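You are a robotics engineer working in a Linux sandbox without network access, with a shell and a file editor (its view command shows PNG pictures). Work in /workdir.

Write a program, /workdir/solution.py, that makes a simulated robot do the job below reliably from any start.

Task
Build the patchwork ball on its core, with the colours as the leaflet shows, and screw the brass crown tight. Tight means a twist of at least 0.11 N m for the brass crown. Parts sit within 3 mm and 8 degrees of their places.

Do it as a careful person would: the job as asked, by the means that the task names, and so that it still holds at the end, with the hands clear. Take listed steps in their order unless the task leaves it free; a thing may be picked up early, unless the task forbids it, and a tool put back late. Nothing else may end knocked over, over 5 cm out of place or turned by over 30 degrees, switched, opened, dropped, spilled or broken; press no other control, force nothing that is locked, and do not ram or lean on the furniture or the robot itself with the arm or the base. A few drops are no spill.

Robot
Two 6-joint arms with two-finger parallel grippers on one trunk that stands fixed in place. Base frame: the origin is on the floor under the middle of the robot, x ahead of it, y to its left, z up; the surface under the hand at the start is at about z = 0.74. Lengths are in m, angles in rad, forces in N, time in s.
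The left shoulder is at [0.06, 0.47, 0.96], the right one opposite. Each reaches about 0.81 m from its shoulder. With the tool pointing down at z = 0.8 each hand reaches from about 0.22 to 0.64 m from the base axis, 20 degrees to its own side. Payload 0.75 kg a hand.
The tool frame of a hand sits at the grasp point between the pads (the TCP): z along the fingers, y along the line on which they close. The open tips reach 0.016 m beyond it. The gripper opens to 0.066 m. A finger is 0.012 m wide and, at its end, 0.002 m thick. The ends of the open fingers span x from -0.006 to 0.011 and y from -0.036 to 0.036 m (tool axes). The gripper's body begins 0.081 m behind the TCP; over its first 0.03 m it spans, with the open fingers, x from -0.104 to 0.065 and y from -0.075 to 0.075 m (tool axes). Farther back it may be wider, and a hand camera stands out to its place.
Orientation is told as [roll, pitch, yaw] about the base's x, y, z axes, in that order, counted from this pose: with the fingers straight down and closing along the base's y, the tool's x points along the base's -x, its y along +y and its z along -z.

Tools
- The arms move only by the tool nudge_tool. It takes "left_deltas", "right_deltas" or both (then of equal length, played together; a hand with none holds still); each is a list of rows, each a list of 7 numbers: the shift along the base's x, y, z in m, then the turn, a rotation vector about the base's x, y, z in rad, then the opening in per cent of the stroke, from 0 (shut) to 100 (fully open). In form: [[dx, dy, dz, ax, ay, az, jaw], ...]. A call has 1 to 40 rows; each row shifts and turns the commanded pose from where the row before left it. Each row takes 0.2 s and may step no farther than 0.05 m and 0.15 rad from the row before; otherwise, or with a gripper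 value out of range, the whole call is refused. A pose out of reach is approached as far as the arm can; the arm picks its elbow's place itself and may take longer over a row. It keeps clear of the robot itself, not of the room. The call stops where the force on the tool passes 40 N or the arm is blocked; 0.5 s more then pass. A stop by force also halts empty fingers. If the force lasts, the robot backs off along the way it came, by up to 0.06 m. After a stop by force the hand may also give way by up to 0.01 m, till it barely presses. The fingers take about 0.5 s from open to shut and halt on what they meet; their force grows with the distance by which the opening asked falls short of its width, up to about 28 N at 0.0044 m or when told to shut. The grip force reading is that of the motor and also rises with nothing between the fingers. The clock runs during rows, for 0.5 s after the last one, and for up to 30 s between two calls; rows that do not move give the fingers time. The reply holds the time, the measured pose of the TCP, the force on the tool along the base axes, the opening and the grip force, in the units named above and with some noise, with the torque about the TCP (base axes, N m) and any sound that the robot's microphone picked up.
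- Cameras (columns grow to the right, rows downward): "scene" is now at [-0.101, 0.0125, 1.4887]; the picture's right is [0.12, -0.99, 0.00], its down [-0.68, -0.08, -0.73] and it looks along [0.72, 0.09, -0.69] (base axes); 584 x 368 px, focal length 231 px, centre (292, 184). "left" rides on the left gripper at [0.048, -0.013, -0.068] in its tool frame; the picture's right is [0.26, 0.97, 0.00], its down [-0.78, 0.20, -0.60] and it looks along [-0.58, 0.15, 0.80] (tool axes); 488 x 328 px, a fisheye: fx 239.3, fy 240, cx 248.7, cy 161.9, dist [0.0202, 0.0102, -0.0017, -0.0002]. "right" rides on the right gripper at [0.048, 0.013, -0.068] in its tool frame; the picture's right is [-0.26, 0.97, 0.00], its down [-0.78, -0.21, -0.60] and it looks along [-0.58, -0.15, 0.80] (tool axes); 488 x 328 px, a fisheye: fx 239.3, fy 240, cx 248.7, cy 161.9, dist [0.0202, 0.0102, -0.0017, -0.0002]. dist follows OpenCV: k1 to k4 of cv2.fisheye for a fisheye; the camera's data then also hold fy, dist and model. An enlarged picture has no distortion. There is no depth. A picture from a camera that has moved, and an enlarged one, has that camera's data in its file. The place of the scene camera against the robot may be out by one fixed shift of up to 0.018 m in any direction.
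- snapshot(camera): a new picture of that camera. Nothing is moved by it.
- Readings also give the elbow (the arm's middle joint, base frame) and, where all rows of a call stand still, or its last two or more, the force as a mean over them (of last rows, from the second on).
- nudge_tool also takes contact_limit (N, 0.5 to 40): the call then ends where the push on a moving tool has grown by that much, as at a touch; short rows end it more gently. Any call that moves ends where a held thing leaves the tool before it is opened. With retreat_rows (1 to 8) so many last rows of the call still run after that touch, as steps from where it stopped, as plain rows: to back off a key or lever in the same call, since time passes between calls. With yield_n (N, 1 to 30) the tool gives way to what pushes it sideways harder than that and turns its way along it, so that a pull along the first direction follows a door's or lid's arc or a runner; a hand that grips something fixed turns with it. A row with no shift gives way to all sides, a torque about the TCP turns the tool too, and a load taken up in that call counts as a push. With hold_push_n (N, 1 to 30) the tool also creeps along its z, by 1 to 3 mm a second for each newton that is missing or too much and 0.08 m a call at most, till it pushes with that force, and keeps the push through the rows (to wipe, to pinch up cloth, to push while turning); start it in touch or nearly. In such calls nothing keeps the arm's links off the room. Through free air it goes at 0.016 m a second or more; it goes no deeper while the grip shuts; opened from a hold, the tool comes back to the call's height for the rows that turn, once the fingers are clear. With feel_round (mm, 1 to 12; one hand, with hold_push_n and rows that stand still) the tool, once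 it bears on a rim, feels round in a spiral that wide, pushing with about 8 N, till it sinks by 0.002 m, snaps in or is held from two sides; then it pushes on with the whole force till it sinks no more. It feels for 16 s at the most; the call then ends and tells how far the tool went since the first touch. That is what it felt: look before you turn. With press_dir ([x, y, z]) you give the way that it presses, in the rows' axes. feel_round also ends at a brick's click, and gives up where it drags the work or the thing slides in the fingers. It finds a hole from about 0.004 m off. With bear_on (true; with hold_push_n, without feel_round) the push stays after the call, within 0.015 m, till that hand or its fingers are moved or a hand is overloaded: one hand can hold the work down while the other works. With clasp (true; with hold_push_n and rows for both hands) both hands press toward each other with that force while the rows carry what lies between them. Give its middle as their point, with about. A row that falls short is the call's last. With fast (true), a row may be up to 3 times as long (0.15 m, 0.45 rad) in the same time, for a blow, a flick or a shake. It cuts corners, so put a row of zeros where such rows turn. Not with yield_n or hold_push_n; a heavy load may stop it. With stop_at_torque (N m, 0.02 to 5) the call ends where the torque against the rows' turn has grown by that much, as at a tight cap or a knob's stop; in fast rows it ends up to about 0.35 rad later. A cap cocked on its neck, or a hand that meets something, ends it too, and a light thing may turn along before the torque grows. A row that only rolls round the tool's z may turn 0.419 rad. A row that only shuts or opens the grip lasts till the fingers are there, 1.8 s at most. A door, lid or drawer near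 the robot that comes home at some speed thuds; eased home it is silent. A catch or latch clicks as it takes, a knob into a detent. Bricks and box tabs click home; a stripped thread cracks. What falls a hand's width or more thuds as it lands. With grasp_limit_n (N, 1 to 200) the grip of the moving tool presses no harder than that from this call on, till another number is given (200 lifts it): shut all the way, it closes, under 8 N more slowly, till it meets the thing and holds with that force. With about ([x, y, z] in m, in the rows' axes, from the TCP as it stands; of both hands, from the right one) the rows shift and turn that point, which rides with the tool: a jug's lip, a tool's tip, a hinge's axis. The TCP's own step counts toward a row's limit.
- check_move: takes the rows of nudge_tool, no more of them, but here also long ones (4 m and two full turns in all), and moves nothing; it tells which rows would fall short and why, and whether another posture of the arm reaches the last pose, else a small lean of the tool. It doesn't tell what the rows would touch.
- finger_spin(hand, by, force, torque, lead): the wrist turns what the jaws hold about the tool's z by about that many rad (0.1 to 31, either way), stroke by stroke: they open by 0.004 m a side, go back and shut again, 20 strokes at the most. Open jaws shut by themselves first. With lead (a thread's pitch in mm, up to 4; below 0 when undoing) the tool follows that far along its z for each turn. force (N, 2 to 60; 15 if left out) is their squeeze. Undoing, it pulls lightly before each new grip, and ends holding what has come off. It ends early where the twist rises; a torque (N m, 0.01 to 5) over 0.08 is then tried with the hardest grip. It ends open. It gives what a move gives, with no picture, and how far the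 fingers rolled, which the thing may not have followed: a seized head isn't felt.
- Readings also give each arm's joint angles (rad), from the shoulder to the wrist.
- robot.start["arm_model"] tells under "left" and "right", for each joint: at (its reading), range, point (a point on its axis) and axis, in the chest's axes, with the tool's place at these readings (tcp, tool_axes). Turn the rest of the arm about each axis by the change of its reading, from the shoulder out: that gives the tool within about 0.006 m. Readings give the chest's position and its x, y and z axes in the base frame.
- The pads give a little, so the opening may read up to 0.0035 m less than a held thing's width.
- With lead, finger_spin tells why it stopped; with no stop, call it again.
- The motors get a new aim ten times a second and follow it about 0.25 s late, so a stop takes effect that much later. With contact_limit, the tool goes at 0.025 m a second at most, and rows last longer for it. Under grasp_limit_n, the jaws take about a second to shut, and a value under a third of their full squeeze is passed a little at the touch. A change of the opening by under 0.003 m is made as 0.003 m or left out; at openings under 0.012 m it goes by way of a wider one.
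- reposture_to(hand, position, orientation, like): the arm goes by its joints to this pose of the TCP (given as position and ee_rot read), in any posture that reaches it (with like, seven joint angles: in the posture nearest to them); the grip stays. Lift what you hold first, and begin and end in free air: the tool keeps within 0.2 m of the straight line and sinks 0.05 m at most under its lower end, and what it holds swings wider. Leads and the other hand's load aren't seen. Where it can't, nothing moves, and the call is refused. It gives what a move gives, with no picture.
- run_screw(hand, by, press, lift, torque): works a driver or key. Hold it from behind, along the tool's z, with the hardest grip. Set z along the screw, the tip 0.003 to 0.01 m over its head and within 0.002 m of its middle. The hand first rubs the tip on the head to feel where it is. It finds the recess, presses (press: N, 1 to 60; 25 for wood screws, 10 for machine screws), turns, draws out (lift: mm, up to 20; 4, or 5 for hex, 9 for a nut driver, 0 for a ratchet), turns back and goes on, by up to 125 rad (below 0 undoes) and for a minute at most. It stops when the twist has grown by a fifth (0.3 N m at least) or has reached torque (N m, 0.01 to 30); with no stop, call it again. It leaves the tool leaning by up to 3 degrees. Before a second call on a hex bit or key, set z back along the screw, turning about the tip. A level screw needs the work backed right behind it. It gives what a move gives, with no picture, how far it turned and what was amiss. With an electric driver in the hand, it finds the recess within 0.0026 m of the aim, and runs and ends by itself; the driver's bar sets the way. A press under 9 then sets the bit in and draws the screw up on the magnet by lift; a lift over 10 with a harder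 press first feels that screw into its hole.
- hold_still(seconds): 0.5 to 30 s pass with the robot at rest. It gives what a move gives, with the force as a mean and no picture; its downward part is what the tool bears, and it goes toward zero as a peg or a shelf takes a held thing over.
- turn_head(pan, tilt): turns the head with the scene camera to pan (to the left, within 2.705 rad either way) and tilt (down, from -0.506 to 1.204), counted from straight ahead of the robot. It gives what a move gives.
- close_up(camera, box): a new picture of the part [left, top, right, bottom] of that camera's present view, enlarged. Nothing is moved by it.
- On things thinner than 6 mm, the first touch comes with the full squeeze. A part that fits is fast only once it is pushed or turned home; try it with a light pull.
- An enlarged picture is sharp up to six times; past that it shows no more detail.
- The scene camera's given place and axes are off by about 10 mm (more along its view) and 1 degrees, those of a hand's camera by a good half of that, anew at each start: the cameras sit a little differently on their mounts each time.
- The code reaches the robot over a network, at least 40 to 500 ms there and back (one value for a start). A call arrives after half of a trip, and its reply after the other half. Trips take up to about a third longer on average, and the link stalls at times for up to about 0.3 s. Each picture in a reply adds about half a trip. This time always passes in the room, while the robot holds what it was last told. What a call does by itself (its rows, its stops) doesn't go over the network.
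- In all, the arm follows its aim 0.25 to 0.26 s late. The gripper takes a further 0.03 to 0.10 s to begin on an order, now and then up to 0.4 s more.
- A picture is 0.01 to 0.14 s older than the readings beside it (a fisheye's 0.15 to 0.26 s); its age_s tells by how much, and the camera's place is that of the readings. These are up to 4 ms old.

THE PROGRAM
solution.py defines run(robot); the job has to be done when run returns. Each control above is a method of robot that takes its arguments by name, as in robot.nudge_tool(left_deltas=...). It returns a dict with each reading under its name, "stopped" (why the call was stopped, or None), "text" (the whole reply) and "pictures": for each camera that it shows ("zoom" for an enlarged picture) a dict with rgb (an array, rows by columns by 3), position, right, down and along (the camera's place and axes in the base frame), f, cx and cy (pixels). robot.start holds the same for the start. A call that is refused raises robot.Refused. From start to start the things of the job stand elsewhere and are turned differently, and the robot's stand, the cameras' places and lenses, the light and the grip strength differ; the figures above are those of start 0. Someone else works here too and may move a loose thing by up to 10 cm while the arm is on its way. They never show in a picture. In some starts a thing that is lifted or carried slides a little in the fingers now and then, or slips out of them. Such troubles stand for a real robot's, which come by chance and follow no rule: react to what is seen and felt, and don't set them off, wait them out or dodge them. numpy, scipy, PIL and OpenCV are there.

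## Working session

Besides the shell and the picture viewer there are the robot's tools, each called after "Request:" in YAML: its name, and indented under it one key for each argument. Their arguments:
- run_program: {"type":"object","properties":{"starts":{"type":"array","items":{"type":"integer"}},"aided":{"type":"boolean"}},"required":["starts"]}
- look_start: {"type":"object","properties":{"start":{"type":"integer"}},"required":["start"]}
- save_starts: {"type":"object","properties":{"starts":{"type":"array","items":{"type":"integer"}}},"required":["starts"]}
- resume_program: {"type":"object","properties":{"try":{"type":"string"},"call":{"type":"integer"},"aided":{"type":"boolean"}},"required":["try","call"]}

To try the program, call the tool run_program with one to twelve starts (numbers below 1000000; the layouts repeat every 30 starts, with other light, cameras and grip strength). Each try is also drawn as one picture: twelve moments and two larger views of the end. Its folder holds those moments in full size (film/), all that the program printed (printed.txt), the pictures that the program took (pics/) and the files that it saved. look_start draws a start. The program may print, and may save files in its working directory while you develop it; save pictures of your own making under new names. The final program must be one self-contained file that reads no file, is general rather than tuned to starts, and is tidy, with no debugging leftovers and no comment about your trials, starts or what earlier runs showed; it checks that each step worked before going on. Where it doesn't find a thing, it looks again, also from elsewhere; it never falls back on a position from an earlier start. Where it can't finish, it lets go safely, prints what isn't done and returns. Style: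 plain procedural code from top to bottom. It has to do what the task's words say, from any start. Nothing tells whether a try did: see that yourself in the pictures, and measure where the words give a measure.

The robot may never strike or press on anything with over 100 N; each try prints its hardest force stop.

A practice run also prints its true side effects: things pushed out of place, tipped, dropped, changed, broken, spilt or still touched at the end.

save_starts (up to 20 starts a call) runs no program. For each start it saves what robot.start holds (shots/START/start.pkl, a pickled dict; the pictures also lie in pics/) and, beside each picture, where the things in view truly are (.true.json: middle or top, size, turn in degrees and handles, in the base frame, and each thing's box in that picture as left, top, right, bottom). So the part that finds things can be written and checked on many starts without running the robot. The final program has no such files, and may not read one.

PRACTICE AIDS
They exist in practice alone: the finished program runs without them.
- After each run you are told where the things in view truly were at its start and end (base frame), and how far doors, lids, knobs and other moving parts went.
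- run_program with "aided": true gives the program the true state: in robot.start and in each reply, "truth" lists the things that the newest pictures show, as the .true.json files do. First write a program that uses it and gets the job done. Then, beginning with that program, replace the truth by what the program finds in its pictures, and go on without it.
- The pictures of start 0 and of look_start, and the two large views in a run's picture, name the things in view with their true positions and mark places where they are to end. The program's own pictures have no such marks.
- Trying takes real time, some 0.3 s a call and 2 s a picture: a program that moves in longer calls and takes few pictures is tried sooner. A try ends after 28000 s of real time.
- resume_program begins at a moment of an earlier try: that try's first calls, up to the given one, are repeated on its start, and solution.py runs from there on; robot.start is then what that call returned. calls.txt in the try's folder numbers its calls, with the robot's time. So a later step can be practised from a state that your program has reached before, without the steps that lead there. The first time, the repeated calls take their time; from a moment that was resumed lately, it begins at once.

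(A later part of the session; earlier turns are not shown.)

```bash
cd /workdir && cat src/f_kinds.py src/g_finding.py
```

```text
# ---------------------------------------------------------------- the kinds of things

def corners_of(shape):
    return np.vstack([part["corners"] for part in shape if part["planes"] is not None])


def lying(shape, middle, down, height=0):
    """The pose of a shape on the table, its middle over the origin and one of its own directions pointing down."""
    R = Rotation.align_vectors([-UP], [down])[0].as_matrix()
    T = frame(-R @ middle, R)
    return shift(z=TABLE + height - apply(T, corners_of(shape))[:, 2].min()) @ T


def pinches(a, b, depth, cost, pad=2.5, beyond=0):
    """Grips from all sides that close on the points a and b (mm), the tips reaching past them by depth.

    Fingers that come slanting from above, where a segment tapers, reach farther still by up to beyond."""
    grips = []
    for first, second in ((a, b), (b, a)):
        y = np.subtract(second, first) / norm(np.subtract(second, first))
        x = np.cross(y, UP if y[2] == 0 else (0, 1, 0))
        chord = frame(np.add(a, b) / 2 * MM, np.c_[x, y, np.cross(x, y)])
        for spin in np.arange(0, 360, 5) * DEG:
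            ahead = beyond * np.sin(spin) * abs(np.sin(spin)) * (np.cos(spin) < 0)
            grips.append({"pose": chord @ shift(ahead * MM) @ about_y(spin) @ shift(-pad * MM, 0, (depth - 16) * MM),
                          "cost": cost, "width": norm(np.subtract(a, b)) * MM})
    return grips


def all_round(grips, step):
    return [dict(grip, pose=about_z(angle * DEG) @ grip["pose"]) for angle in range(0, 360, step) for grip in grips]


def segment_grips():
    """The firmest grip is from a side face to the opposite corner; others serve to move a segment about."""
    grips = pinches((22, 0, 0), (22, 0, 42), 4.5, 1.3)
    for z in (4, 8, 12, 16, 21, 26, 30):
        x, y, _ = segment_arc(z)[-1]
        chords = [((x, -y, z), (x, y, z), 1.8, 9), ((11.5, 0, z), (1.14 * x, 0, z), 1.2, 0)]
        for side in (-1, 1):
            corner, normal = np.array([x, -side * y, z]), np.array([-0.5, side * 0.866, 0])
            chords += [(corner - (0.67 + corner @ normal) * normal, corner, 0, 9),
                       ((11.5, -5.8 * side, z), (1.1 * x, 0.535 * y * side, z), 1.5, 0)]
        grips += [grip for a, b, cost, beyond in chords if beyond or z < 24
                  for grip in pinches(a, b, 4.5, cost + z / 25, beyond=beyond)]
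    return grips


def crown_grips():
    """By the knob, where the plate isn't in the way, or by the plate's rim."""
    knob = [grip for grip in pinches((-13.5, 0, 22), (13.5, 0, 22), 8, 0, 0) if grip["pose"][2, 2] < 0.3]
    return all_round(knob, 15) + all_round(pinches((-28.5, 0, 1), (28.5, 0, 1), 6, 1.5), 30)


SEGMENT_MIDDLE = np.array([33.4, 0, 17]) * MM
FLAT, DOME = (lying(SEGMENT, SEGMENT_MIDDLE, down) for down in (-UP, (0.831, 0, 0.556)))
ON_SIDES = [lying(SEGMENT, SEGMENT_MIDDLE, down) for down in ((-0.5, -0.866, 0), (-0.5, 0.866, 0), (-1, 0, 0))]
PEGGED = lying(SEGMENT, SEGMENT_MIDDLE, UP, 0.012)
CROWN_MIDDLE = 0.014 * UP
CROWN_TOPPLED = [lying(CROWN, CROWN_MIDDLE, down) for down in ((0.836, 0.224, 0.5), UP)]
ON_TABLE, ON_REST = shift(z=TABLE), shift(z=TABLE + 0.024)

# period: the turn after which a kind looks the same; bulk: the room that it takes up; rests: how it can lie
KINDS = {
    "segment": {"shape": SEGMENT, "middle": SEGMENT_MIDDLE, "radius": 0.034, "period": 360, "bulk": SEGMENT[:1],
                "rests": [FLAT, PEGGED, DOME, *ON_SIDES], "grips": segment_grips()},
    "ring": {"shape": RING, "middle": 0.0045 * UP, "radius": 0.057, "period": 10,
             "bulk": [solid(lathe([(57, 0), (57, 9)], 24))], "rests": [ON_REST, ON_TABLE],
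             "grips": all_round(pinches((23.25, 0, 6.5), (56.5, 0, 6.5), 4, 0), 15)},
    "crown": {"shape": CROWN, "middle": CROWN_MIDDLE, "radius": 0.031, "period": 30, "bulk": CROWN,
              "rests": [ON_TABLE, *CROWN_TOPPLED], "grips": crown_grips()},
    "core": {"shape": CORE, "middle": 0.05 * UP, "radius": 0.075, "period": 60,
             "bulk": [solid(lathe([(61, 0), (61, 6.7), (29, 35.5)], 24)), *CORE[2:]], "rests": [ON_TABLE],
             "grips": all_round(pinches((-22.75, 0, 60), (22.75, 0, 60), 16, 0), 60)}}
HIGH_CORE_GRIPS = all_round(pinches((-22.75, 0, 112), (22.75, 0, 112), 12, 0), 60)
KIND_OF = {"core": "core", "ring": "ring", "crown": "crown", "red": "segment", "blue": "segment", "cream": "segment"}


# ---------------------------------------------------------------- finding things

THINGS = []  # each with its name, kind and pose
FIXTURES = []  # solids that stay where they are
SCENE = {"marks": [], "refuted": [], "core's way": []}
STANDING = [0.02, 0.02, 0.002, 0.025, 0.025, 0.3]  # how far a fit may stray for a thing that stands on something
LEANING = [0.02, 0.02, 0.008, 0.3, 0.3, 0.3]
CELL = 0.004
MAP = np.array([0.16, -0.76]) + CELL * np.dstack(np.mgrid[:180, :380])  # the x and y of each cell of the table's map


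def core():
    return THINGS[0]


def middle(thing):
    return apply(thing["pose"], thing["kind"]["middle"])


def underside(thing):
    """How high over the table a thing's lowest point is."""
    return apply(thing["pose"], corners_of(thing["kind"]["bulk"]))[:, 2].min() - TABLE


def ramp(values, low, high):
    return np.clip((values - low) / (high - low), 0, 1).astype(np.float32)


def from_above(view, image, height):
    """A picture redrawn as a map of the level at that height; rows run along x, columns along y."""
    seen = apply(inv(view["eye"]), np.dstack([MAP, np.full(MAP.shape[:2], height)]))
    at = np.where(seen[..., 2:] > 0.01, pixels(view, seen), -9).astype(np.float32)
    return cv2.remap(cv2.GaussianBlur(image, (0, 0), 1.5), at, None, cv2.INTER_LINEAR)


def colours(view):
    """How much each pixel looks like the bare table and like each thing, judged against the table's wood."""
    if "tints" not in view:
        view["tints"] = tints_of(view)
    return view["tints"]


def tints_of(view):
    red, green, blue = cv2.split(cv2.GaussianBlur(np.log(view["rgb"].astype(np.float32) + 6), (0, 0), 1))
    warm, yellow = red - green, green - blue
    woody = (abs(warm - 0.26) < 0.14) & (abs(yellow - 0.38) < 0.2)
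    warm, yellow, light = (channel - np.median(channel[woody]) for channel in (warm, yellow, green))
    greenish = 0.5 * yellow - warm
    return {"wood": ramp(abs(greenish), 0.1, 0.06) * ramp(abs(yellow), 0.3, 0.22),
            "red": ramp(warm, 0.2, 0.5) * ramp(greenish, -0.15, -0.3),
            "blue": ramp(yellow, -0.45, -0.65),
            "cream": ramp(greenish, 0.04, 0.09) * ramp(yellow, 0.3, 0.15) * ramp(yellow, -0.42, -0.32)
            * ramp(light, -0.6, -0.3),
            "pale": ramp(light, -0.1, 0.1) * ramp(yellow, 0.1, 0) * ramp(yellow, -0.6, -0.5),
            "ring": ramp(greenish, 0.06, 0.12) * ramp(yellow, 0.08, 0.18) * ramp(yellow, 0.7, 0.5),
            "crown": ramp(greenish, 0.05, 0.15) * ramp(yellow, 0.3, 0.5),
            "core": ramp(light, -0.25, -0.5) * ramp(yellow, -0.05, -0.15) * ramp(yellow, -0.65, -0.5)
            * ramp(warm, 0.1, 0)}


def colour_share(view, name, shape, pose):
    """How much of what can be seen of a shape has the colour that goes with the name."""
    points = np.vstack([0.75 * part["corners"] + 0.25 * part["middle"] for part in shape if part["planes"] is not None])
    seen = apply(inv(view["eye"]) @ pose, points)
    for screen, place in view["screens"]:
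        into = inv(place) @ view["eye"]
        seen = seen[~hidden(apply(into, seen), into[:3, 3], screen)]
    columns, rows = pixels(view, seen).round().astype(int).T
    inside = (columns >= 0) & (rows >= 0) & (columns < view["rgb"].shape[1]) & (rows < view["rgb"].shape[0])
    tint = colours(view)["pale" if name == "cream" else name]
    return tint[rows[inside], columns[inside]].sum() / max(inside.sum(), 0.3 * len(points))


def filled_in(mask, size):
    return cv2.morphologyEx(mask, cv2.MORPH_CLOSE, cv2.getStructuringElement(cv2.MORPH_ELLIPSE, (size, size)))


def cut_out(view, mask, centre, radius, size=192):
    """The part of a view and of its mask around a point, brought to a fixed size."""
    seen = apply(inv(view["eye"]), centre)
    zoom = size / 2 / (view["f"] * radius / seen[2])
    offset = size / 2 - zoom * pixels(view, seen)
    rgb, mask = (cv2.warpAffine(image, np.c_[zoom * np.eye(2), offset], (size, size), borderMode=cv2.BORDER_REPLICATE)
                 for image in (view["rgb"], mask))
    cx, cy = zoom * view["centre"] + offset + 0.5
    return as_view({"rgb": rgb, "f": zoom * view["f"], "cx": cx, "cy": cy}, view["eye"]), mask


def best_fit(view, kind, poses, reach, spread, mask, keep=4):
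    """The best of the poses, each slid by up to reach and then fitted, as (score, pose)."""
    starts = search(view, kind["shape"], poses, reach, kind["middle"], mask, keep, min(4, len(view["rgb"]) // 64))
    fits = [fit(view, kind["shape"], start, start, spread, kind["middle"], mask) for start in starts]
    return max(fits, key=score_of, default=(0.0, poses[0]))


def any_way_up(view, kind, place, mask):
    """For each way in which a thing can rest, its best fit near a place, as (score, pose)."""
    fits = []
    for rest in kind["rests"]:
        period = kind["period"] if abs(rest[2, 2]) > 0.9 else 360
        poses = [shift(*place[:2]) @ about_z(angle * DEG) @ rest for angle in range(0, period, 10)]
        fits.append(best_fit(view, kind, poses, 0.025, STANDING, mask, 5))
    return fits


def any_way_round(view, kind, centre, mask):
    """The best fit of a thing that leans on something in an unknown way, as (score, pose)."""
    poses = [frame(centre, R) @ frame(-kind["middle"]) for R in Rotation.random(900, 0).as_matrix()]
    return best_fit(view, kind, poses, 0.02, LEANING, mask, 8)


def plausibility(kind, pose):
    """Less where a closer look found nothing, and for a thing that lies toppled before any has been handled."""
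    strikes = sum(norm(place - apply(pose, kind["middle"])) < 0.025 for place in SCENE["refuted"])
    return 0.85 ** (strikes + (not FIXTURES and abs(pose[2, 2]) < 0.9))


def candidates(view, tints, name, count, open_ground):
    """Try a thing's shape on the blobs of its colour; gives (score, name, pose) for each of them."""
    kind = KINDS[KIND_OF[name]]
    height = TABLE + 0.01 if name == "core" else apply(kind["rests"][0], kind["middle"])[2]
    chart, size = from_above(view, tints[name], height), kind["radius"] / CELL
    blobs = (cv2.GaussianBlur(chart, (0, 0), 0.5 * size) - cv2.GaussianBlur(chart, (0, 0), 1.3 * size)) * open_ground
    peaks = np.argwhere((blobs == cv2.dilate(blobs, np.ones((11, 11)))) & (blobs > 0.04))
    found = []
    for cell in peaks[np.argsort(-blobs[tuple(peaks.T)])][:count]:
        part, mask = cut_out(view, tints[name], np.r_[MAP[tuple(cell)], height + 0.04 * (name == "core")], kind["radius"] + 0.035)
        fits = any_way_up(part, kind, MAP[tuple(cell)], None if name == "core" else filled_in(mask, 9))
        score, pose = max(fits, key=lambda found: found[0] * plausibility(kind, found[1]))
        if name != "core" and score > 0.25:
            score, pose = fit(part, kind["shape"], pose, pose, STANDING, kind["middle"],
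                              colour_mask(part, kind["shape"], pose, kind["middle"], 0.003), (3, 2, 1, 1))
        inside = silhouette(part, kind["shape"], pose)
        around = cv2.dilate(inside, np.ones((31, 31))) - inside
        contrast = (mask * inside).sum() / (inside.sum() + 1) - (mask * around).sum() / (around.sum() + 1)
        score *= plausibility(kind, pose)
        found.append((score * (0.6 + 0.4 * ramp(contrast, 0.1, 0.35)) * (contrast > 0.05), name, pose))
    return found


def find_missing(view):
    """Give a pose to those things without one that show in the view."""
    ground = cv2.erode(SCENE["table"], np.ones((9, 9)))
    unexplained, found = np.ones(view["rgb"].shape[:2], np.uint8), []
    for thing in THINGS:
        if thing["pose"] is not None and thing["name"] == "core":
            unexplained &= 1 - cv2.dilate(silhouette(view, thing["kind"]["shape"], thing["pose"]), np.ones((5, 5)))
        elif thing["pose"] is not None:
            ground = ground * (norm(MAP - middle(thing)[:2], axis=2) > 0.025)
    tints = {name: tint * unexplained for name, tint in colours(view).items()}
    for name in KIND_OF:
        count = sum(thing["name"] == name for thing in missing())
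        if count:
            found += candidates(view, tints, name, 2 * count + 3, ground)
    for score, name, pose in sorted(found, key=score_of, reverse=True):
        thing = next((thing for thing in missing() if thing["name"] == name), None)
        if thing and score > 0.44:
            centre = apply(pose, thing["kind"]["middle"])
            if all(other["pose"] is None or norm((middle(other) - centre)[:2]) > 0.03 for other in THINGS):
                thing.update(pose=pose, doubt=0.025)
                if view["eye"] is SCENE["eye"]:
                    thing["ray"] = apply(inv(view["eye"]), centre)


def lose(thing):
    thing.update(pose=None, strayed=True)
    thing.pop("ray", None)
    thing.pop("grip", None)


def forget_moved(view):
    """Lose the things in whose places the bare table shows; tell whether there were any."""
    gone = [thing for thing in THINGS[1:] if thing["pose"] is not None and underside(thing) < 0.007
            and colour_share(view, "wood", thing["kind"]["shape"], thing["pose"]) > 0.95]
    for thing in gone:
        lose(thing)
    return bool(gone)


def missing():
    return [thing for thing in THINGS if thing["pose"] is None and "grip" not in thing]


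def table_top(view, tints):
    """The map cells that lie on the table, with the strip that the robot's own plate hides."""
    wood = cv2.morphologyEx((from_above(view, tints["wood"], TABLE) > 0.5).astype(np.uint8), cv2.MORPH_OPEN, np.ones((7, 7)))
    outlines, _ = cv2.findContours(wood, cv2.RETR_EXTERNAL, cv2.CHAIN_APPROX_SIMPLE)
    seen = max(outlines, key=cv2.contourArea)
    return cv2.fillConvexPoly(np.zeros_like(wood), cv2.convexHull(np.vstack([seen, seen - np.int32([0, 16])])), 1)
```

```bash
cd /workdir && cat src/i_looking.py
```

```text
# ---------------------------------------------------------------- moving about and looking

def park(robot, hand):
    goal = shift(0.3, 0.55 * SIDE[hand], 1.08) @ DOWN
    if norm(difference(goal, tool(hand))[:3]) > 0.06:
        follow(robot, hand, route(hand, goal))


def park_both(robot):
    for hand in SIDE:
        park(robot, hand)


def travel(robot, hand, goal):
    park(robot, "left" if hand == "right" else "right")
    return follow(robot, hand, route(hand, goal), rest=1)


def glide(robot, hand, goal, stride=0.02, **options):
    path = [q for q in straight(hand, tool(hand), goal) if q is not None]
    return follow(robot, hand, path, stride, rest=1, **options)


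def scene_view(robot):
    """The whole table, pieced together from enlarged pictures of the scene camera."""
    READINGS.update(robot.turn_head(pan=0, tilt=0.9))
    rows, columns = SCENE["picture"]["rgb"].shape[:2]
    width = int(min(0.6 * SCENE["picture"]["f"], columns / 3))
    height = round(width * rows / columns)
    tiles = [[robot.close_up(camera="scene", box=[left, top, left + width, top + height])["pictures"]["zoom"]
              for left in range(columns // 2 - 3 * width // 2, columns // 2 + width, width)]
             for top in (rows // 2 - height, rows // 2)]
    picture = dict(tiles[0][0], rgb=np.vstack([np.hstack([tile["rgb"] for tile in row]) for row in tiles]))
    SCENE.setdefault("stated", stated_camera(picture))
    return as_view(picture, SCENE.setdefault("eye", SCENE["stated"]))


def survey(robot):
    """Take the hands out of the way and look the table over for things that have moved or are missing."""
    park_both(robot)
    view = scene_view(robot)
    SCENE.setdefault("table", table_top(view, colours(view)))
    forget_moved(view)
    find_missing(view)


def find_any(robot, things, suits=lambda pose: True):
    """Look with the scene camera, then with the hands' cameras, until a thing that suits, or every one, is known."""
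    def known():
        return [thing for thing in things if thing["pose"] is not None]

    places = [(hand, np.array([x, y * SIDE[hand], TABLE])) for hand in SIDE
              for x, y in ((0.3, 0.12), (0.6, 0.12), (0.6, 0.42), (0.35, 0.5))]
    for hand, place in [("head", None), *places, ("head", None)]:
        if len(known()) == len(things) or any(suits(thing["pose"]) for thing in known()):
            break
        if hand == "head":
            survey(robot)
        elif go_facing(robot, hand, place, 0, 0, 0.24):
            find_missing(close_view(robot, hand, place, 0.2))
    if not known():
        raise RuntimeError(f"the {things[0]['name']} part can't be found")
    return known()


def refind_core(robot):
    """Look for the core, with all that is on it, around the place where it stood."""
    kind, last, core()["doubt"] = core()["kind"], core()["pose"], 0.025
    park_both(robot)
    view = scene_view(robot)
    part, _ = cut_out(view, view["tones"], apply(last, kind["middle"]), 0.22, 384)
    score, pose = best_fit(part, kind, [last @ about_z(angle * DEG) for angle in (0, -15, 15)], 0.12, STANDING, None, 8)
    if score > 0.3:
        core().update(pose=upright(pose), ray=apply(inv(view["eye"]) @ upright(pose), kind["middle"]))
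    elif kind is KINDS["core"]:
        lose(core())
        find_any(robot, [core()])


def along_ray(eye_pose, ray, height):
    direction = eye_pose[:3, :3] @ ray
    return eye_pose[:3, 3] + direction * (height - eye_pose[2, 3]) / direction[2]


def measured(thing, pose):
    """Take over a hand camera's measurement, and correct the scene camera's place with it."""
    def misfits(step):
        eye_pose = displaced(SCENE["stated"], step)
        misses = [(along_ray(eye_pose, ray, point[2]) - point)[:2] / 0.003 for ray, point in SCENE["marks"]]
        return np.concatenate([miss / (1 + miss @ miss / 9) ** 0.4 for miss in misses] + [step / 0.015])

    thing.update(pose=upright(pose) if thing is core() else pose, doubt=0.004)
    if "ray" in thing:
        SCENE["marks"].append((thing.pop("ray"), middle(thing)))
        SCENE["eye"] = displaced(SCENE["stated"], least_squares(misfits, np.zeros(6), x_scale=0.01).x)
        for other in THINGS:
            if "ray" in other:
                other["pose"] = frame(along_ray(SCENE["eye"], other["ray"], middle(other)[2]) - middle(other)) @ other["pose"]


def view_of(robot, hand, kind, pose, reach):
    """An enlarged view of a thing, which knows what stands in its way, and the mask of the thing's colours."""
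    centre = apply(pose, kind["middle"])
    view = close_view(robot, hand, centre, kind["radius"] + reach + 0.004)
    view["screens"] += [(thing["kind"]["shape"], thing["pose"]) for thing in THINGS
                        if thing["pose"] is not None and thing["pose"] is not pose and norm(middle(thing) - centre) < 0.15]
    load = ARM[hand].get("load")
    if load and load["kind"] is not kind:
        view["screens"].append((load["kind"]["shape"], held_pose(hand)))
    return view, None if kind is core()["kind"] else colour_mask(view, kind["shape"], pose, kind["middle"], 0.5 * reach)


def look_at(robot, hand, thing):
    """Measure a thing that stands on something; tell whether it is still about there."""
    kind, guess, reach = thing["kind"], thing["pose"], thing["doubt"] + 0.006
    view, mask = view_of(robot, hand, kind, guess, reach)
    poses = [displaced(guess, [0, 0, 0, 0, 0, angle * DEG], kind["middle"]) for angle in (0, -9, 9)]
    score, pose = best_fit(view, kind, poses, reach, STANDING, mask)
    if score < 0.55 and thing is not core():
        fits = [(score, pose), *any_way_up(view, kind, middle(thing), mask)]
        leaning = [fit(view, kind["shape"], start, start, LEANING, kind["middle"], mask) for _, start in fits]
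        if kind is KINDS["segment"] and max(map(score_of, fits + leaning)) < 0.5:
            leaning.append(any_way_round(view, kind, middle(thing), mask))
        score, pose = max(fits + [(score - 0.04, pose) for score, pose in leaning], key=score_of)
    found = score > (0.5 if thing is core() else 0.42)
    if found:
        period = kind["period"] * DEG
        measured(thing, pose @ about_z(-period * round(heading(inv(guess) @ pose) / period)))
    elif thing is core():
        refind_core(robot)
    else:
        SCENE["refuted"].append(middle(thing))
        lose(thing)
    return found


def visit(robot, thing):
    """Measure a thing with the nearer hand's camera; tell whether it was there."""
    hand = "left" if middle(thing)[1] > 0 else "right"
    return go_facing(robot, hand, middle(thing), 0, 0, 0.06 + thing["kind"]["radius"]) and look_at(robot, hand, thing)


def held_pose(hand):
    return tool(hand) @ inv(ARM[hand]["load"]["grip"]["pose"])


def look_in_hand(robot, hand):
    """Measure how the load sits in the fingers; tell whether it was made out."""
    thing = ARM[hand]["load"]
    kind, guess = thing["kind"], held_pose(hand)
    view, mask = view_of(robot, hand, kind, guess, 0.008)
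    spread = [0.004] * 3 + [0.1] * 3
    score, pose = max(fit(view, kind["shape"], guess, guess, spread, kind["middle"], mask, (3, 2, 1.5, 1, 1)),
                      best_fit(view, kind, [guess], 0.005, spread, mask, 2), key=score_of)
    if score < 0.53:
        swings = [tool(hand) @ shift(z=0.01 + slip) @ about_y(swing * DEG) @ about_x(roll * DEG) @ shift(z=-0.01)
                  @ inv(thing["grip"]["pose"])
                  for swing in range(-50, 51, 10) for slip, roll in ((0, 0), (0.005, 0), (0, 18), (0, -18))]
        score, pose = max((score, pose), best_fit(view, kind, swings, 0.012, spread, mask), key=score_of)
    if score > 0.4:
        thing["grip"] = dict(thing["grip"], pose=inv(pose) @ tool(hand))
    return score > 0.4


def go_facing(robot, hand, point, spin, roll, distance):
    """Face a point from as nearly above as the arm allows; tell whether there was a way."""
    bearing = np.arctan2(*(point - shoulder(hand))[1::-1])
    for extra in np.arange(0, 0.3, 0.03):
        for tilt in np.arange(15, 66, 5) * DEG:
            T = (frame(point) @ about_z(bearing) @ about_x(roll * DEG) @ about_y(-tilt) @ about_z(spin * DEG) @ DOWN
                 @ shift(z=-distance - extra))
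            if strain(hand, T) < 0.3 and clearance(T, hand_points(FULL_OPENING), obstacles()) > 0.015:
                travel(robot, hand, T)
                return True
    return False


def sight_core(robot, hand, reach):
    """Measure the bare core freely, and learn the arm's errors from it."""
    guess = site_pose(SITES[-1])
    view = close_view(robot, hand, apply(guess, 0.07 * UP), 0.085 + reach / 2)
    poses = [shift(z=reach * height) @ guess @ about_z(angle * DEG) for height in (0, -0.3, 0.3) for angle in (0, -8, 8)]
    score, pose = best_fit(view, core()["kind"], poses, reach, [0.02] * 3 + [0.1] * 3, None)
    if score > 0.57:
        SIGHTINGS.append((hand, motor_angles(hand), inv(eye(hand)) @ pose, len(SITES) - 1))
        calibrate()
        core().update(pose=site_pose(SITES[-1]), doubt=0.004)
    return score > 0.57


def core_moved(robot, seen):
    """Tell whether the scene camera now sees the core elsewhere."""
    refind_core(robot)
    return norm(difference(core()["pose"], seen)[:3]) > 0.008


def study_core(robot, hands, views):
    """Let the hands look at the core from several sides; tell whether it was seen and stayed where it was."""
    refind_core(robot)
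    seen, earlier = core()["pose"], len(SIGHTINGS)
    SITES.append(np.r_[seen[:2, 3], heading(seen)])
    for hand, (spin, roll) in product(hands, views):
        first = not any(sighting[0] == hand for sighting in SIGHTINGS)
        reach = 0.06 if first or len(SIGHTINGS) == earlier else 0.025
        if go_facing(robot, hand, apply(site_pose(SITES[-1]), CORE_PIVOT), spin, roll, 0.13 if first else 0.1):
            if not sight_core(robot, hand, reach) and core_moved(robot, seen):
                break
    if core_moved(robot, seen) or len(SIGHTINGS) == earlier:
        del SIGHTINGS[earlier:]
        calibrate()
        return False
    measured(core(), site_pose(SITES[-1]))
    return True
```

```bash
cd /workdir && cat exp/hooks.py exp/x51.py; head -c 9000 runs/060_start96/log.txt | cut -c1-200 | sed -n 1,70p
```

```text
# ======== development hooks
import pickle,os,time,traceback
np.set_printoptions(precision=1,suppress=True,linewidth=200)
G=globals(); H={'calls':0,'views':0,'truth':[],'depth':0,'last':None,'stage':0,'hand':'left'}
class Proxy:
    def __init__(s,r): s.r=r; s.start=r.start; s.Refused=r.Refused
    def __getattr__(s,n):
        def call(**k):
            rep=getattr(s.r,n)(**k); H['calls']+=1
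            if 'truth' in rep: watch(rep['truth'])
            odd=[(a,b) for a,b in rep.items() if b and (a=='stopped' or 'sound' in a or 'heard' in a or 'reach' in a or 'short' in a)]
            if odd: P('!!',n,str(odd)[:260])
            return rep
        return call
LOGF=open('log.txt','w')
import builtins
def print(*a,**k):
    builtins.print(*a,**k)
    if __import__('sys').exc_info()[1]: P('CRASH',*[l.strip().split('\n')[0][-40:] for l in traceback.format_tb(__import__('sys').exc_info()[2])[-3:]],*a)
def P(*a): builtins.print('%4d %4.0f'%(H['calls'],READINGS.get('time',0)),' '*H['depth'],*a,flush=True,file=LOGF)
def watch(tr):
    old=H['truth']; H['truth']=tr
    c=nearest_truth(np.zeros(3),'core')
    if c:
        now={}
        for t in tr:
            d=(np.array(t['centre'])-c['centre'])*1e3
            if 'ball segment' in t['name'] and np.hypot(*d[:2])<40 and min(abs(d[2]+70-56.5),abs(d[2]+70-107.5))<3:
                now[round((d[2]+70)/50),round((np.arctan2(d[1],d[0])/DEG-c['yaw'])/60)%6]=(t['yaw']-c['yaw']+30)%60-30
        was=H.setdefault('yaws',{})
        if any(abs(now[k]-was[k])>2.5 for k in now if k in was): P('^^ yaws',*['%+.0f'%now[k] for k in sorted(now)],'core',c['centre'][:2],c['yaw'],c['tilt'],*[f.name for f in traceback.extract_stack()[-12:-2] if f.name not in('g','call','play','follow')]); was.update(now)
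        for k in now: was.setdefault(k,now[k])
    if len(old)==len(tr):
        for a,b in zip(old,tr):
            d=norm(np.subtract(a['centre'],b['centre']))
            near=min(norm(tool(h)[:3,3]-b['centre']) for h in SIDE)
            if a['name']==b['name'] and d>.0035 and near>.075 and max(a['centre'][2],b['centre'][2])<(.82 if 'core' in a['name'] else .78): P('~~ moved',a['name'],a['centre'],b['centre'],b['yaw'],b['tilt'],'hand %.2f'%near)
def nearest_truth(p,word=''):
    c=[t for t in H['truth'] if word in t['name'] and 'rest' not in t['name']]
    return min(c,key=lambda t:norm(np.array(t['centre'])-p)) if c else None
def wrapf(name,before=None,after=None,nest=False):
    f=G[name]
    def g(*a,**k):
        if before: before(*a,**k)
        H['depth']+=nest
        try: r=f(*a,**k)
        finally: H['depth']-=nest
        if after: after(r,*a,**k)
        return r
    G[name]=g
def keepview(tag,view,shape,T,guess,score):
    os.makedirs('log',exist_ok=True); i=H['views']; H['views']+=1
    slim=lambda sh:[{k:(v.astype(np.float32) if isinstance(v,np.ndarray) else v) for k,v in p.items()} for p in sh]
    nm=lambda sh:next((n for n in('SEGMENT','RING','CROWN','CORE') if sh is G[n]),None) or (('BALL',list(H.get('ball',[]))) if len(sh)>10 else slim(sh))
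    v={a:b for a,b in view.items() if a in('rgb','f','eye','centre')}; v['screens']=[(nm(s),p) for s,p in view['screens']]
    pickle.dump((tag,v,dict(shape=nm(shape),T=T,guess=guess,score=score)),open('log/%d.pkl'%i,'wb')); return i
def error(kind,T):
    k=next((n for n in('segment','ring','crown') if kind is KINDS[n]),'core'); p=apply(T,{'segment':(.0333,0,.021),'ring':(0,0,.0045),'crown':(0,0,.016),'core':(0,0,.07)}[k])
    t=nearest_truth(p,{'segment':'ball segment','ring':'braid'}.get(k,k)); return 'err %s lean %.0f'%((p-t['centre'])*1e3,lean(tool(H['hand']))/DEG) if t else ''
def after_best(r,view,kind,poses,*a,**k):
    if H.get('quiet'): return
    if traceback.extract_stack()[-3].name in('any_way_up','any_way_round'): return
    d=difference(r[1],poses[0] if len(poses)<10 else poses[len(poses)//2],kind['middle'])
    tag=traceback.extract_stack()[-3].name
    if tag=='look_in_hand': R=tool(H['hand'])[:3,:3]; d=np.r_[d[:3]@R,d[3:]@R]
    P('#%d'%keepview(tag,view,kind['shape'],r[1],poses[0],r[0]),tag,'n%d'%len(poses),'%.2f'%r[0],d[:3]*1e3,d[3:]/DEG,error(kind,r[1]))
wrapf('best_fit',after=after_best)
wrapf('close_view',before=lambda r,h,*a:H.update(hand=h),after=lambda v,*a:H.update(view=v))
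wrapf('any_way_up',after=lambda r,*a:H.get('quiet') or P('any way',['%.2f'%f[0] for f in r]))
def before_find(view): H['quiet']=1; H['miss']=missing(); H['miss'] and pickle.dump(({a:b for a,b in view.items() if a in('rgb','f','eye','centre')},H['truth']),open('survey%d.pkl'%H['calls'],'wb'))
def after_find(r,*a):
    H['quiet']=0; H['miss'] and P('found',[(t['name'],(middle(t)[:2]*1e3).astype(int).tolist()) if t['pose'] is not None else (t['name'],'MISSING') for t in H['miss']] if len(H['miss'])<5 else 'missing %s'%[t['name'] for t in missing()])
wrapf('find_missing',before_find,after_find)
wrapf('learn_mount',after=lambda r,*a:P('mount %.2f'%r))
wrapf('study_core',after=lambda r,robot,*a:P('calib',r,ARM['left']['offset']/DEG,ARM['right']['offset']/DEG,SITES[-1]*[1e3,1e3,1/DEG],(nearest_truth(np.zeros(3),'core') or {}).get('centre')))
def gripinfo(thing,h,g):
    T=thing['pose']@g['pose']; return '%s %s at %s lean %.0f cost %.1f q %s'%(thing['name'],h,middle(thing)*1e3,lean(T)/DEG,g['cost'],inverse(h,T))
wrapf('take_hold',lambda r,h,t,g:P('TAKE',gripinfo(t,h,g)),lambda ok,r,h,t,g:P('grip',ok,'w %.1f/%.1f'%(H.get('w',0)*1e3,g['width']*1e3)),True)
wrapf('set_jaws',lambda r,h,w,**k:H.update(w0=opening(h)),lambda _,r,h,w,**k:w<H['w0'] and H.update(w=opening(h)))
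wrapf('settle',lambda r,h,goal,*a:H.update(c0=H['calls'],m0=difference(goal,tool(h))),lambda ok,r,h,goal,*a:P('settle',H['m0'][:3]*1e3,H['calls']-H['c0'],difference(goal,tool(h))[:3]*1e3,'%.1f'%(norm(difference(goal,tool(h))[3:])/DEG)))
wrapf('set_down',lambda *a:P('SET DOWN'),None,True)
wrapf('pull_core',lambda r,h,g,end:P('PULL to',end*1e3),lambda *a:P('pulled',None if core()['pose'] is None else core()['pose'][:2,3]*1e3),True)
wrapf('thread_on',lambda *a:P('THREAD'),lambda r,*a:P('threaded',r and (round(heading(r[0]['pose'])/DEG),round(r[1]*1e3))),True)
def note(h,goal,pivot):
    m=difference(tool(h),goal,pivot)[:3]*1e3; H['trace'].append('%.1f,%.1f|%.0f(%.0f)'%(*m,READINGS[h+'_wrist_force'][2]))
def before_down(r,h,goal,pivot,*a): H['trace']=[]; H['goal']=goal,pivot; note(h,goal,pivot)
wrapf('stir',after=lambda ok,r,h,*a:note(h,*H['goal']))
wrapf('stir_down',before_down,lambda *a:P('stirred',*H['trace']))
wrapf('straighten',lambda r,t,seat,a:P('STRAIGHTEN %.1f'%(a/DEG)),lambda h,*a:P('straightened',h),True)
wrapf('refind_core',lambda r:P('REFIND CORE'),lambda *a:P('refound',core()['pose'][:2,3]*1e3,(nearest_truth(np.zeros(3),'core') or {}).get('centre')),True)
wrapf('forget_moved',lambda v:H.update(had=[t for t in THINGS if t['pose'] is not None]),lambda r,v:r and P('GONE',[t['name'] for t in H['had'] if t['pose'] is None]))
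wrapf('any_way_round',after=lambda r,*a:P('any round %.2f'%r[0]))
wrapf('make_way',lambda *a:P('MAKE WAY'),None,True)
wrapf('press_down',lambda r,seat,pose:P('PRESS'),None,True)
def true_seat(p):
    c=nearest_truth(p,'core'); t=nearest_truth(p,H['part'])
    if not c: return ''
    d=(np.array(t['centre'])-c['centre'])*1e3
    return '| TRUE %s r %.0f az %.0f z %.0f yaw %.0f tilt %s'%(t['name'][:5],np.hypot(*d[:2]),(np.arctan2(d[1],d[0])/DEG-c['yaw']+30)%60-30,d[2]+70,(t['yaw']-c['yaw']+30)%60-30,t['tilt'])
def after_inspect(T,robot,h,thing,seat,*a):
    kind=thing['kind']; s=core()['pose']@seat['pose']; i=keepview('inspect',H['view'],kind['shape'],s if T is None else T,s,0)
    P('#%d INSPECT'%i,None if T is None else seat_miss(T,seat)*[1e3,1e3,1e3,1/DEG,1/DEG,1/DEG],true_seat(apply(s,kind['middle'])+[0,0,.015]))
wrapf('inspect_seat',after=after_inspect)
wrapf('colour_share',after=lambda r,*a:r<.65 and P('colour %.2f'%r))
wrapf('add_to_ball',lambda t,T:H.setdefault('ball',[]).append((KIND_OF[t['name']].upper(),inv(core()['pose'])@T)))
def crown_truth():
    c=nearest_truth(np.zeros(3),'core'); t=nearest_truth(np.zeros(3),'crown')
    return (((np.array(t['centre'])-c['centre'])*1e3+[0,0,54]).round().tolist(),t['yaw'],t['tilt'],'core',c['centre'][:2],c['yaw']) if c and t else ''
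wrapf('roll_wrist',after=lambda ok,r,h,a,**k:a>0 and P('stroke',ok,'q5 %.2f'%joints(h)[5],'Tz',READINGS[h+'_torque'][2],READINGS[h+'_wrist_force'],crown_truth(),yaws()))
wrapf('regrip_crown',after=lambda z,*a:P('regrip',z and round(z*1e3,1),core()['pose'][:2,3]*1e3))
wrapf('glide',after=lambda ok,r,h,*a,**k:'tz' in H and H['tz'].append(READINGS[h+'_torque'][2]))
wrapf('tighten',lambda *a:H.update(tz=[]),lambda ok,*a:P('tighten',ok,H.pop('tz'),crown_truth(),yaws()))
def yaws():
    c=nearest_truth(np.zeros(3),'core')
    if not c: return ''
    out=[]
    for t in H['truth']:
        if 'ball segment' in t['name']:
            d=(np.array(t['centre'])-c['centre'])*1e3; az=np.arctan2(d[1],d[0])/DEG-c['yaw']
            out.append((round((d[2]+70)/50),round(az/60)%6,t['name'][0]+('%+.0f'%((t['yaw']-c['yaw']+30)%60-30) if np.hypot(*d[:2])<40 else '(off)')+('' if min(abs(d[2]+70-56.5),abs(d[2]+70-107.5))<2 else 'z%.0f'%(d[2]+70))))
    return ' '.join(o[2] for o in sorted(out))
def final(): P('FINAL',yaws(),crown_truth(),'cpu %.0f'%time.process_time())
def checkpoint():
    strip=lambda t:{k:v for k,v in t.items() if k!='kind'}
    pickle.dump((ARM,SIGHTINGS,SITES,[strip(t) for t in THINGS],FIXTURES,{k:v for k,v in SCENE.items()},H.get('ball',[]),H['stage'],H['calls'],H.get('taken',[])),open('state%d.pkl'%H['stage'],'wb')); P('CHECKPOINT',H['stage'])
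def restore(path):
    a,SIGHTINGS[:],SITES[:],th,FIXTURES[:],sc,ball,H['skip'],H['calls'],H['taken']=pickle.load(open(path,'rb'))
    for h in SIDE: ARM[h].update(a[h])
    SCENE.update(sc); THINGS[:]=[dict(t,kind=KINDS[KIND_OF[t['name']]]) for t in th]
    for h in SIDE:
        if 'load' in ARM[h]: ARM[h]['load']=next(t for t in THINGS if 'grip' in t)
    for n,T in ball:
        add_to_ball({'name':{'SEGMENT':'red'}.get(n,n.lower()),'kind':KINDS[n.lower()]},core()['pose']@T)
def staged(name):
    f=G[name]
    def g(*a,**k):
        H['stage']+=1; taken=H.setdefault('taken',[])
        if H['stage']<=H.get('skip',0):
            return next(s for s in a[2] if np.allclose(s['pose'],taken[H['stage']-1])) if name=='fit_part' else None
        if H['stage']>G.get('STOP',99): raise SystemExit
        H['part']=a[1] if len(a)>1 else ''; P('=====',name,a[1] if len(a)>1 else ''); r=f(*a,**k); taken.append(r['pose'] if isinstance(r,dict) else None); checkpoint(); return r
    G[name]=g
wrapf('withdraw',lambda *a:P('WITHDRAW',repr(__import__('sys').exc_info()[1])))
staged('prepare'); staged('fit_part')
real_run=run
def run(robot):
    READINGS.update(robot.start)
    if G.get('RESUME'): restore(RESUME); watch(robot.start.get('truth',[])); P('START',yaws())
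    try: G.get('experiment',real_run)(Proxy(robot))
    except SystemExit: pass
    except Exception: P('CRASH',*[l.strip().split('\n')[0][-40:] for l in traceback.format_tb(__import__('sys').exc_info()[2])[-3:]],traceback.format_exc().splitlines()[-1])
    final(); P('END')

# ======== fault injection
FR={'rng':None,'drops':0,'hooks':0}
def frng():
    if FR['rng'] is None: FR['rng']=np.random.default_rng(int(abs(core()['pose'][0,3])*1e6))
    return FR['rng']
_cc=check_core
def check_core(robot,hand,near):
    rng=frng(); t=ARM[hand]['load']
    if FR['drops']<2 and rng.random()<(.08 if H['stage']<8 else .22):
        FR['drops']+=1; park(robot,"left" if hand=="right" else "right"); path=[joints(hand)]+route(hand,near)
        fine=np.vstack([np.linspace(a,b,int(norm(forward(hand,a)[:3,3]-forward(hand,b)[:3,3])/.02)+2)[1:] for a,b in zip(path,path[1:])])
        k=max(1,int(rng.uniform(.2,.85)*len(fine))); follow(robot,hand,list(fine[:k]))
        P('INJECT DROP at',held_pose(hand)[:3,3]*1e3); w=opening(hand); set_jaws(robot,hand,w+.012); set_jaws(robot,hand,0)
    return _cc(robot,hand,near)
_rel=release
def release(robot,thing,hand,seat,drop):
    rng=frng()
    if 'load' in ARM[hand] and FR['hooks']<2 and rng.random()<(.55 if thing['name']=='ring' else .06 if H['stage']<8 else .2):
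        FR['hooks']+=1; S=core()['pose']@seat['pose']; mouth=apply(inv(thing['grip']['pose']),seat['hole'])
        top=over_seat(hand,seat,seat['entry']-.005); glide(robot,hand,top,.008)
        out=S[:3,0] if thing['name']!='ring' else (tool(hand)[:3,3]-S[:3,3])*[1,1,0]*rng.choice([-1,1]); out=out/norm(out)
        for a in (20,14,8,0):
            goal=displaced(top,np.r_[0,0,0,np.cross(UP,out)*a*DEG],mouth)
            if strain(hand,goal)<np.inf: break
        glide(robot,hand,goal,.004); drop=seat['entry']-.005; P('INJECT HOOK',a)
    return _rel(robot,thing,hand,seat,drop)
   0    0  ===== prepare 
   1    0  mount 0.69
   2    0  mount 0.66
  11    8  found missing []
  11    8  REFIND CORE
  18   28   #0 refind_core n3 0.76 [-0.   0.1  0.1] [0.  0.  0.2] err [16.9  9.8  0.2] lean 0
  18   28  refound [669.9 111.5] [0.652, 0.102, 0.81]
  20   33  #1 sight_core n9 0.67 [-14.3  -6.8  -3.4] [ 2.4 -0.9 -0.3] err [ 3.2  1.9 -3.4] lean 30
  22   36  #2 sight_core n9 0.68 [2.1 1.1 1.5] [-0.2 -0.5 -0.6] err [ 2.1 -8.1  1.5] lean 33
  24   39  #3 sight_core n9 0.70 [-2.8 -3.1 -0.8] [ 0.3  0.7 -1.1] err [ -2.1 -14.3  -0.8] lean 32
  26   45  #4 sight_core n9 0.69 [ 0.6 -0.4  0.4] [-0.1 -0.2 -0.1] err [ -2.5 -13.4   0.4] lean 33
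  28   48  #5 sight_core n9 0.69 [ 0.3 -0.9  0. ] [-0.1  0.1 -0.2] err [ -2.7 -13.5   0. ] lean 33
  31   58  #6 sight_core n9 0.68 [ 3.9 19.3  3. ] [ 0.5 -0.8  0.4] err [1.1 6.  3. ] lean 45
  33   61  #7 sight_core n9 0.72 [-0.2 -1.5 -0.2] [-0.2 -0.1  0. ] err [ 3.  -5.4 -0.2] lean 57
  35   65  #8 sight_core n9 0.68 [-0.6 -0.3 -1.1] [-0.4  0.1 -0.2] err [ 2.3 -4.6 -1.1] lean 56
  37   70  #9 sight_core n9 0.68 [ 0.2 -0.1  0.4] [ 0.1 -0.2  0.1] err [ 2.7 -4.4  0.4] lean 54
  39   74  #10 sight_core n9 0.70 [ 0.  -0.4 -0.3] [-0.1  0.1 -0.4] err [ 2.4 -5.2 -0.3] lean 55
  39   74  REFIND CORE
  47   81   #11 refind_core n3 0.75 [14.9 14.4  0. ] [-0.3 -0.8  0.9] err [17.   9.8  0. ] lean 1
  47   81  refound [670.  111.5] [0.652, 0.102, 0.81]
  47   81  calib True [ 0.8  0.2 -0.4 -3.1 -0.3  1.4] [-0.9 -0.2  0.1  1.3  1.  -1.5] [654.3  97.3  23.5] [0.652, 0.102, 0.81]
  49   86  #12 look_at n3 0.76 [-3.7  0.4 -0.5] [-0.1  1.1  8.3] err [-0.  -4.   0.8] lean 15
  52   92  #13 look_at n3 0.61 [4.4 2.1 1.1] [-0.4  0.1 -0.2] err [ 3.9 -3.5  0.5] lean 15
  52   92  TAKE blue right at [346.8   1.  755.6] lean 1 cost 0.3 q [ 1.   1.   1.  -0.   1.1  0. ]
  55  101   #14 look_at n3 0.68 [0.  0.5 2.5] [-0.1  0.3 -1.2] err [ 0.8 -2.6  1.1] lean 1
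  58  105   settle [-1.6 -0.5 -2.1] 1 [-1.4 -1.  -1. ] 0.4
  60  107  grip True w 44.6/45.6
  62  109  #15 look_in_hand n1 0.65 [-0.1 -0.2 -0.5] [ 0.5 -0.  -0. ] err [ 0.6 -1.7  1. ] lean 0
  62  109  SET DOWN
  67  120   #16 look_at n3 0.66 [ 0.6 -0.5 -0.2] [ 0.3 -0.5 -0. ] err [-1.3 -2.3  2.2] lean 1
  67  120  TAKE red right at [365.3 -89.5 756.6] lean 0 cost 0.3 q [ 0.9  0.7  1.5 -0.   0.9 -1.5]
  69  122   #17 look_at n3 0.68 [-0.5  0.3  1.5] [ 0.3  0.1 -2. ] err [-0.1 -2.3  1.1] lean 1
  71  126   settle [ 0.8  0.4 -0.4] 0 [ 0.8  0.4 -0.4] 0.5
  73  128  grip True w 45.0/45.6
  75  130  #18 look_in_hand n1 0.68 [ 0.7  1.7 -1. ] [ 0.8 -0.1 -0.1] err [ 0.3 -2.5  1. ] lean 1
  75  130  SET DOWN
  80  138   #19 look_at n3 0.68 [ 0.3  0.3 -0.3] [ 0.4 -0.4  0. ] err [-1.6 -2.6  2.5] lean 1
  80  138  PULL to [496.  80.]
  80  138   TAKE core left at [654.3  97.3 790. ] lean 45 cost 0.0 q [-0.7  1.1  0.8  0.7  0.6  2.1]
  83  150    #20 look_at n3 0.69 [ 0.  -0.3  0.3] [0.1 0.2 0.3] err [ 2.4 -5.   0.3] lean 46
  85  153    settle [ 0.7  1.4 -1. ] 0 [ 0.7  1.4 -1. ] 0.2
  87  155   grip True w 44.3/45.5
  94  156   colour 0.01
  94  156   colour 0.03
  94  156   colour 0.00
  94  156   colour 0.50
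  94  156   colour 0.04
  94  156   colour 0.00
  94  156   colour 0.52
  96  158   ~~ moved ball core stand [0.652, 0.103, 0.81] [0.495, 0.099, 0.81] 87.0 0 hand 0.16
 100  169   #21 look_at n3 0.71 [-2.1 -0.1  1.3] [-0.1  0.1  1.8] err [ 1.8 -5.4  1.3] lean 46
 100  169  pulled [496.6  93.4]
 108  177  colour 0.00
 108  177  colour 0.03
 108  177  colour 0.00
 108  177  colour 0.52
 108  177  colour 0.04
 108  177  colour 0.00
 108  177  colour 0.42
 108  177  PULL to [352.  48.]
 108  177   TAKE core left at [496.6  93.4 790. ] lean 25 cost 0.0 q [-0.6  0.7  1.4 -0.3  0.6 -2.4]
 110  184    #22 look_at n3 0.73 [-0.4  0.4  0.8] [ 0.  -0.1 -0.3] err [ 1.2 -5.2  0.8] lean 25
 112  186    settle [ 0.  -1.2 -0.3] 0 [ 0.  -1.2 -0.3] 0.2
 114  188   grip True w 44.6/45.5
 121  189   colour 0.21
 121  189   colour 0.03
 121  189   colour 0.00
 121  189   colour 0.51
 121  189   colour 0.04
 121  189   colour 0.00
```

```bash
cd /workdir && grep -v "colour 0\.\|settle\|look_in_hand\|stirred\|check_core" runs/060_start96/log.txt | awk '/===== fit_part/{f=1} f' | cut -c1-170 | sed -n 1,90p
```

```text
 217  313  ===== fit_part red
 217  313  TAKE red left at [464.6 408.4 777.5] lean 16 cost 0.2 q [-0.3  0.4  2.   0.4  0.7  1.6]
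 219  319   #36 look_at n3 0.63 [-6.6  2.5 -1. ] [0.3 0.  0.1] err [-2.7 -1.  -0.5] lean 16
 223  325  grip True w 46.1/46.4
 225  327  THREAD
 226  333   INJECT DROP at [416.4 218.1 890.4]
 229  339  threaded None
 237  344  found [('red', [461, 165])]
 237  344  TAKE red left at [413.2 299.3 776.8] lean 17 cost 0.2 q [-0.6  0.4  2.   0.4  0.8  1.3]
 239  353   #38 look_at n3 0.67 [-5.3  3.  -0.2] [-0.8  0.1 -0.4] err [-1.8 -0.6 -0.4] lean 17
 243  359  grip True w 45.7/46.4
 245  361  THREAD
 258  395  threaded (0, 49)
 261  398  #43 INSPECT [-0.2  0.8  1.1 -1.2 -0.1  0.7] | TRUE red b r 33 az 0 z 57 yaw 0 tilt 180
 261  398  CHECKPOINT 2
 261  398  ===== fit_part red
 261  398  MAKE WAY
 261  398   TAKE red left at [460.3 166.4 753.9] lean 25 cost 0.2 q [-0.5  1.   1.  -0.4  1.4 -2.2]
 263  401    #44 look_at n3 0.61 [-1.7  1.4  2.4] [-0.9 -3.3  1.5] err [-0.8 -3.   1.3] lean 24
 269  409   grip True w 45.7/46.4
 271  411   SET DOWN
 276  424    #46 look_at n3 0.63 [-0.  -1.5 -3.6] [ 3.9 -2.7  0.1] err [-1.  -0.4 -0.3] lean 30
 276  424  TAKE red left at [320.2 199.4 754.9] lean 23 cost 0.2 q [-0.6  0.4  2.2 -0.8  0.5 -2.3]
 278  433   #47 look_at n3 0.63 [-1.8  0.5  0.3] [ 1.1 -1.6  0.9] err [-2.7  0.2 -0. ] lean 23
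 282  438  grip True w 45.7/46.4
 284  440  THREAD
 297  475  threaded (180, 53)
 299  476  ~~ moved ball core stand [0.3, 0.003, 0.814] [0.296, 0.005, 0.81] 92.0 0 hand 0.08
 300  478  #52 INSPECT [ 1.  -1.1  6.4  0.6  1.  13.9] | TRUE red b r 33 az 3 z 57 yaw 7 tilt 179
 300  478  STRAIGHTEN 13.9
 302  481   #53 INSPECT None | TRUE red b r 33 az 3 z 57 yaw 7 tilt 179
 302  481  straightened left
 303  481  #54 INSPECT None | TRUE red b r 33 az 3 z 57 yaw 7 tilt 179
 305  486  #55 INSPECT None | TRUE red b r 33 az 3 z 57 yaw 7 tilt 179
 307  490  #56 INSPECT None | TRUE red b r 33 az 3 z 57 yaw 7 tilt 179
 309  499  #57 INSPECT None | TRUE red b r 33 az 3 z 57 yaw 7 tilt 179
 317  506  found [('red', 'MISSING')]
 319  514  #58 INSPECT [-1.6 -2.5  4.   1.4 -2.1 13.1] | TRUE red b r 33 az 3 z 57 yaw 7 tilt 179
 319  514  STRAIGHTEN 13.1
 321  521   #59 INSPECT None | TRUE red b r 33 az 3 z 57 yaw 7 tilt 179
 321  521  straightened left
 322  521  #60 INSPECT None | TRUE red b r 33 az 3 z 57 yaw 7 tilt 179
 324  526  #61 INSPECT None | TRUE red b r 33 az 3 z 57 yaw 7 tilt 179
 326  530  #62 INSPECT None | TRUE red b r 33 az 3 z 57 yaw 7 tilt 179
 328  539  #63 INSPECT None | TRUE red b r 33 az 3 z 57 yaw 7 tilt 179
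 336  546  found [('red', 'MISSING')]
 338  553  found [('red', 'MISSING')]
 340  559  found [('red', 'MISSING')]
 342  563  found [('red', 'MISSING')]
 344  566  found [('red', 'MISSING')]
 347  570  found [('red', 'MISSING')]
 349  574  found [('red', 'MISSING')]
 351  579  found [('red', 'MISSING')]
 353  581  found [('red', 'MISSING')]
 361  585  found [('red', 'MISSING')]
 361  585  MAKE WAY
 361  585   TAKE red right at [ 521.8 -150.6  757. ] lean 50 cost 0.8 q [ 0.8  0.8  1.7 -1.5  0.6  2.2]
 363  596    #64 look_at n3 0.70 [-3.6  0.5  0.4] [0.5 1.1 0.5] err [-2.9 -2.1  0.4] lean 51
 367  602   grip True w 42.5/41.2
 369  604   SET DOWN
 374  617    #66 look_at n3 0.21 [-29.   25.7   0.3] [ 0.3 -0.3  4.9] err [-10.7  25.9  13.6] lean 40
 374  617    any way ['0.27', '0.17', '0.33', '0.30', '0.27', '0.23']
 374  617    any round 0.32
 382  627  found [('red', [431, -427]), ('red', 'MISSING')]
 384  636  #67 INSPECT [-1.6 -2.8  2.9  1.6 -1.8 13.3] | TRUE red b r 33 az 3 z 57 yaw 7 tilt 179
 384  636  STRAIGHTEN 13.3
 386  643   #68 INSPECT None | TRUE red b r 33 az 3 z 57 yaw 7 tilt 179
 386  643  straightened left
 387  643  #69 INSPECT None | TRUE red b r 33 az 3 z 57 yaw 7 tilt 179
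 389  647  #70 INSPECT None | TRUE red b r 33 az 3 z 57 yaw 7 tilt 179
 391  652  #71 INSPECT None | TRUE red b r 33 az 3 z 57 yaw 7 tilt 179
 393  660  #72 INSPECT None | TRUE red b r 33 az 3 z 57 yaw 7 tilt 179
 393  660  TAKE red right at [ 431.5 -427.1  755. ] lean 29 cost 0.2 q [ 0.2  0.8  1.5 -0.1  1.4 -2.5]
 396  672   #73 look_at n3 0.71 [1.  1.1 1.6] [ 1.  -0.4  1.8] err [-2.8 -0.8  1.3] lean 28
 400  676  grip True w 45.7/46.4
 402  679  THREAD
 425  727  threaded None
 425  727  SET DOWN
 430  738   #81 look_at n3 0.71 [ 0.7 -1.1 -0.3] [5.2 1.9 0.4] err [-3.5 -1.7  1.6] lean 27
 430  738  TAKE red right at [ 457.2 -420.9  756.9] lean 30 cost 0.2 q [-0.1  0.4  2.2  1.1  0.5  2.4]
 432  744   #82 look_at n3 0.69 [ 0.4 -0.6  0.9] [ 0.5  0.  -0. ] err [-3.1 -2.3  2.6] lean 30
 436  750  grip True w 45.7/46.4
 438  752  THREAD
 443  765  threaded None
 443  765  SET DOWN
 444  765   !! nudge_tool [('right hand out of reach, approached as far as the arm can', 'row 17 (row 17: joint 6 at its end (1 is at the shoulder); short by 0.028 m and 
 445  770   !! nudge_tool [('right hand out of reach, approached as far as the arm can', 'row 3 (row 3: joint 6 at its end (1 is at the shoulder); short by 0.007 m and 0.
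 446  771   !! nudge_tool [('heard', 'thud')]
 448  774   #86 look_at n3 0.10 [6.4 1.6 0.1] [ 0.1  0.3 -8.3] err [ -3.4  -3.1 179.2] lean 27
 448  774   any way ['0.26', '0.21', '0.37', '0.23', '0.27', '0.25']
```

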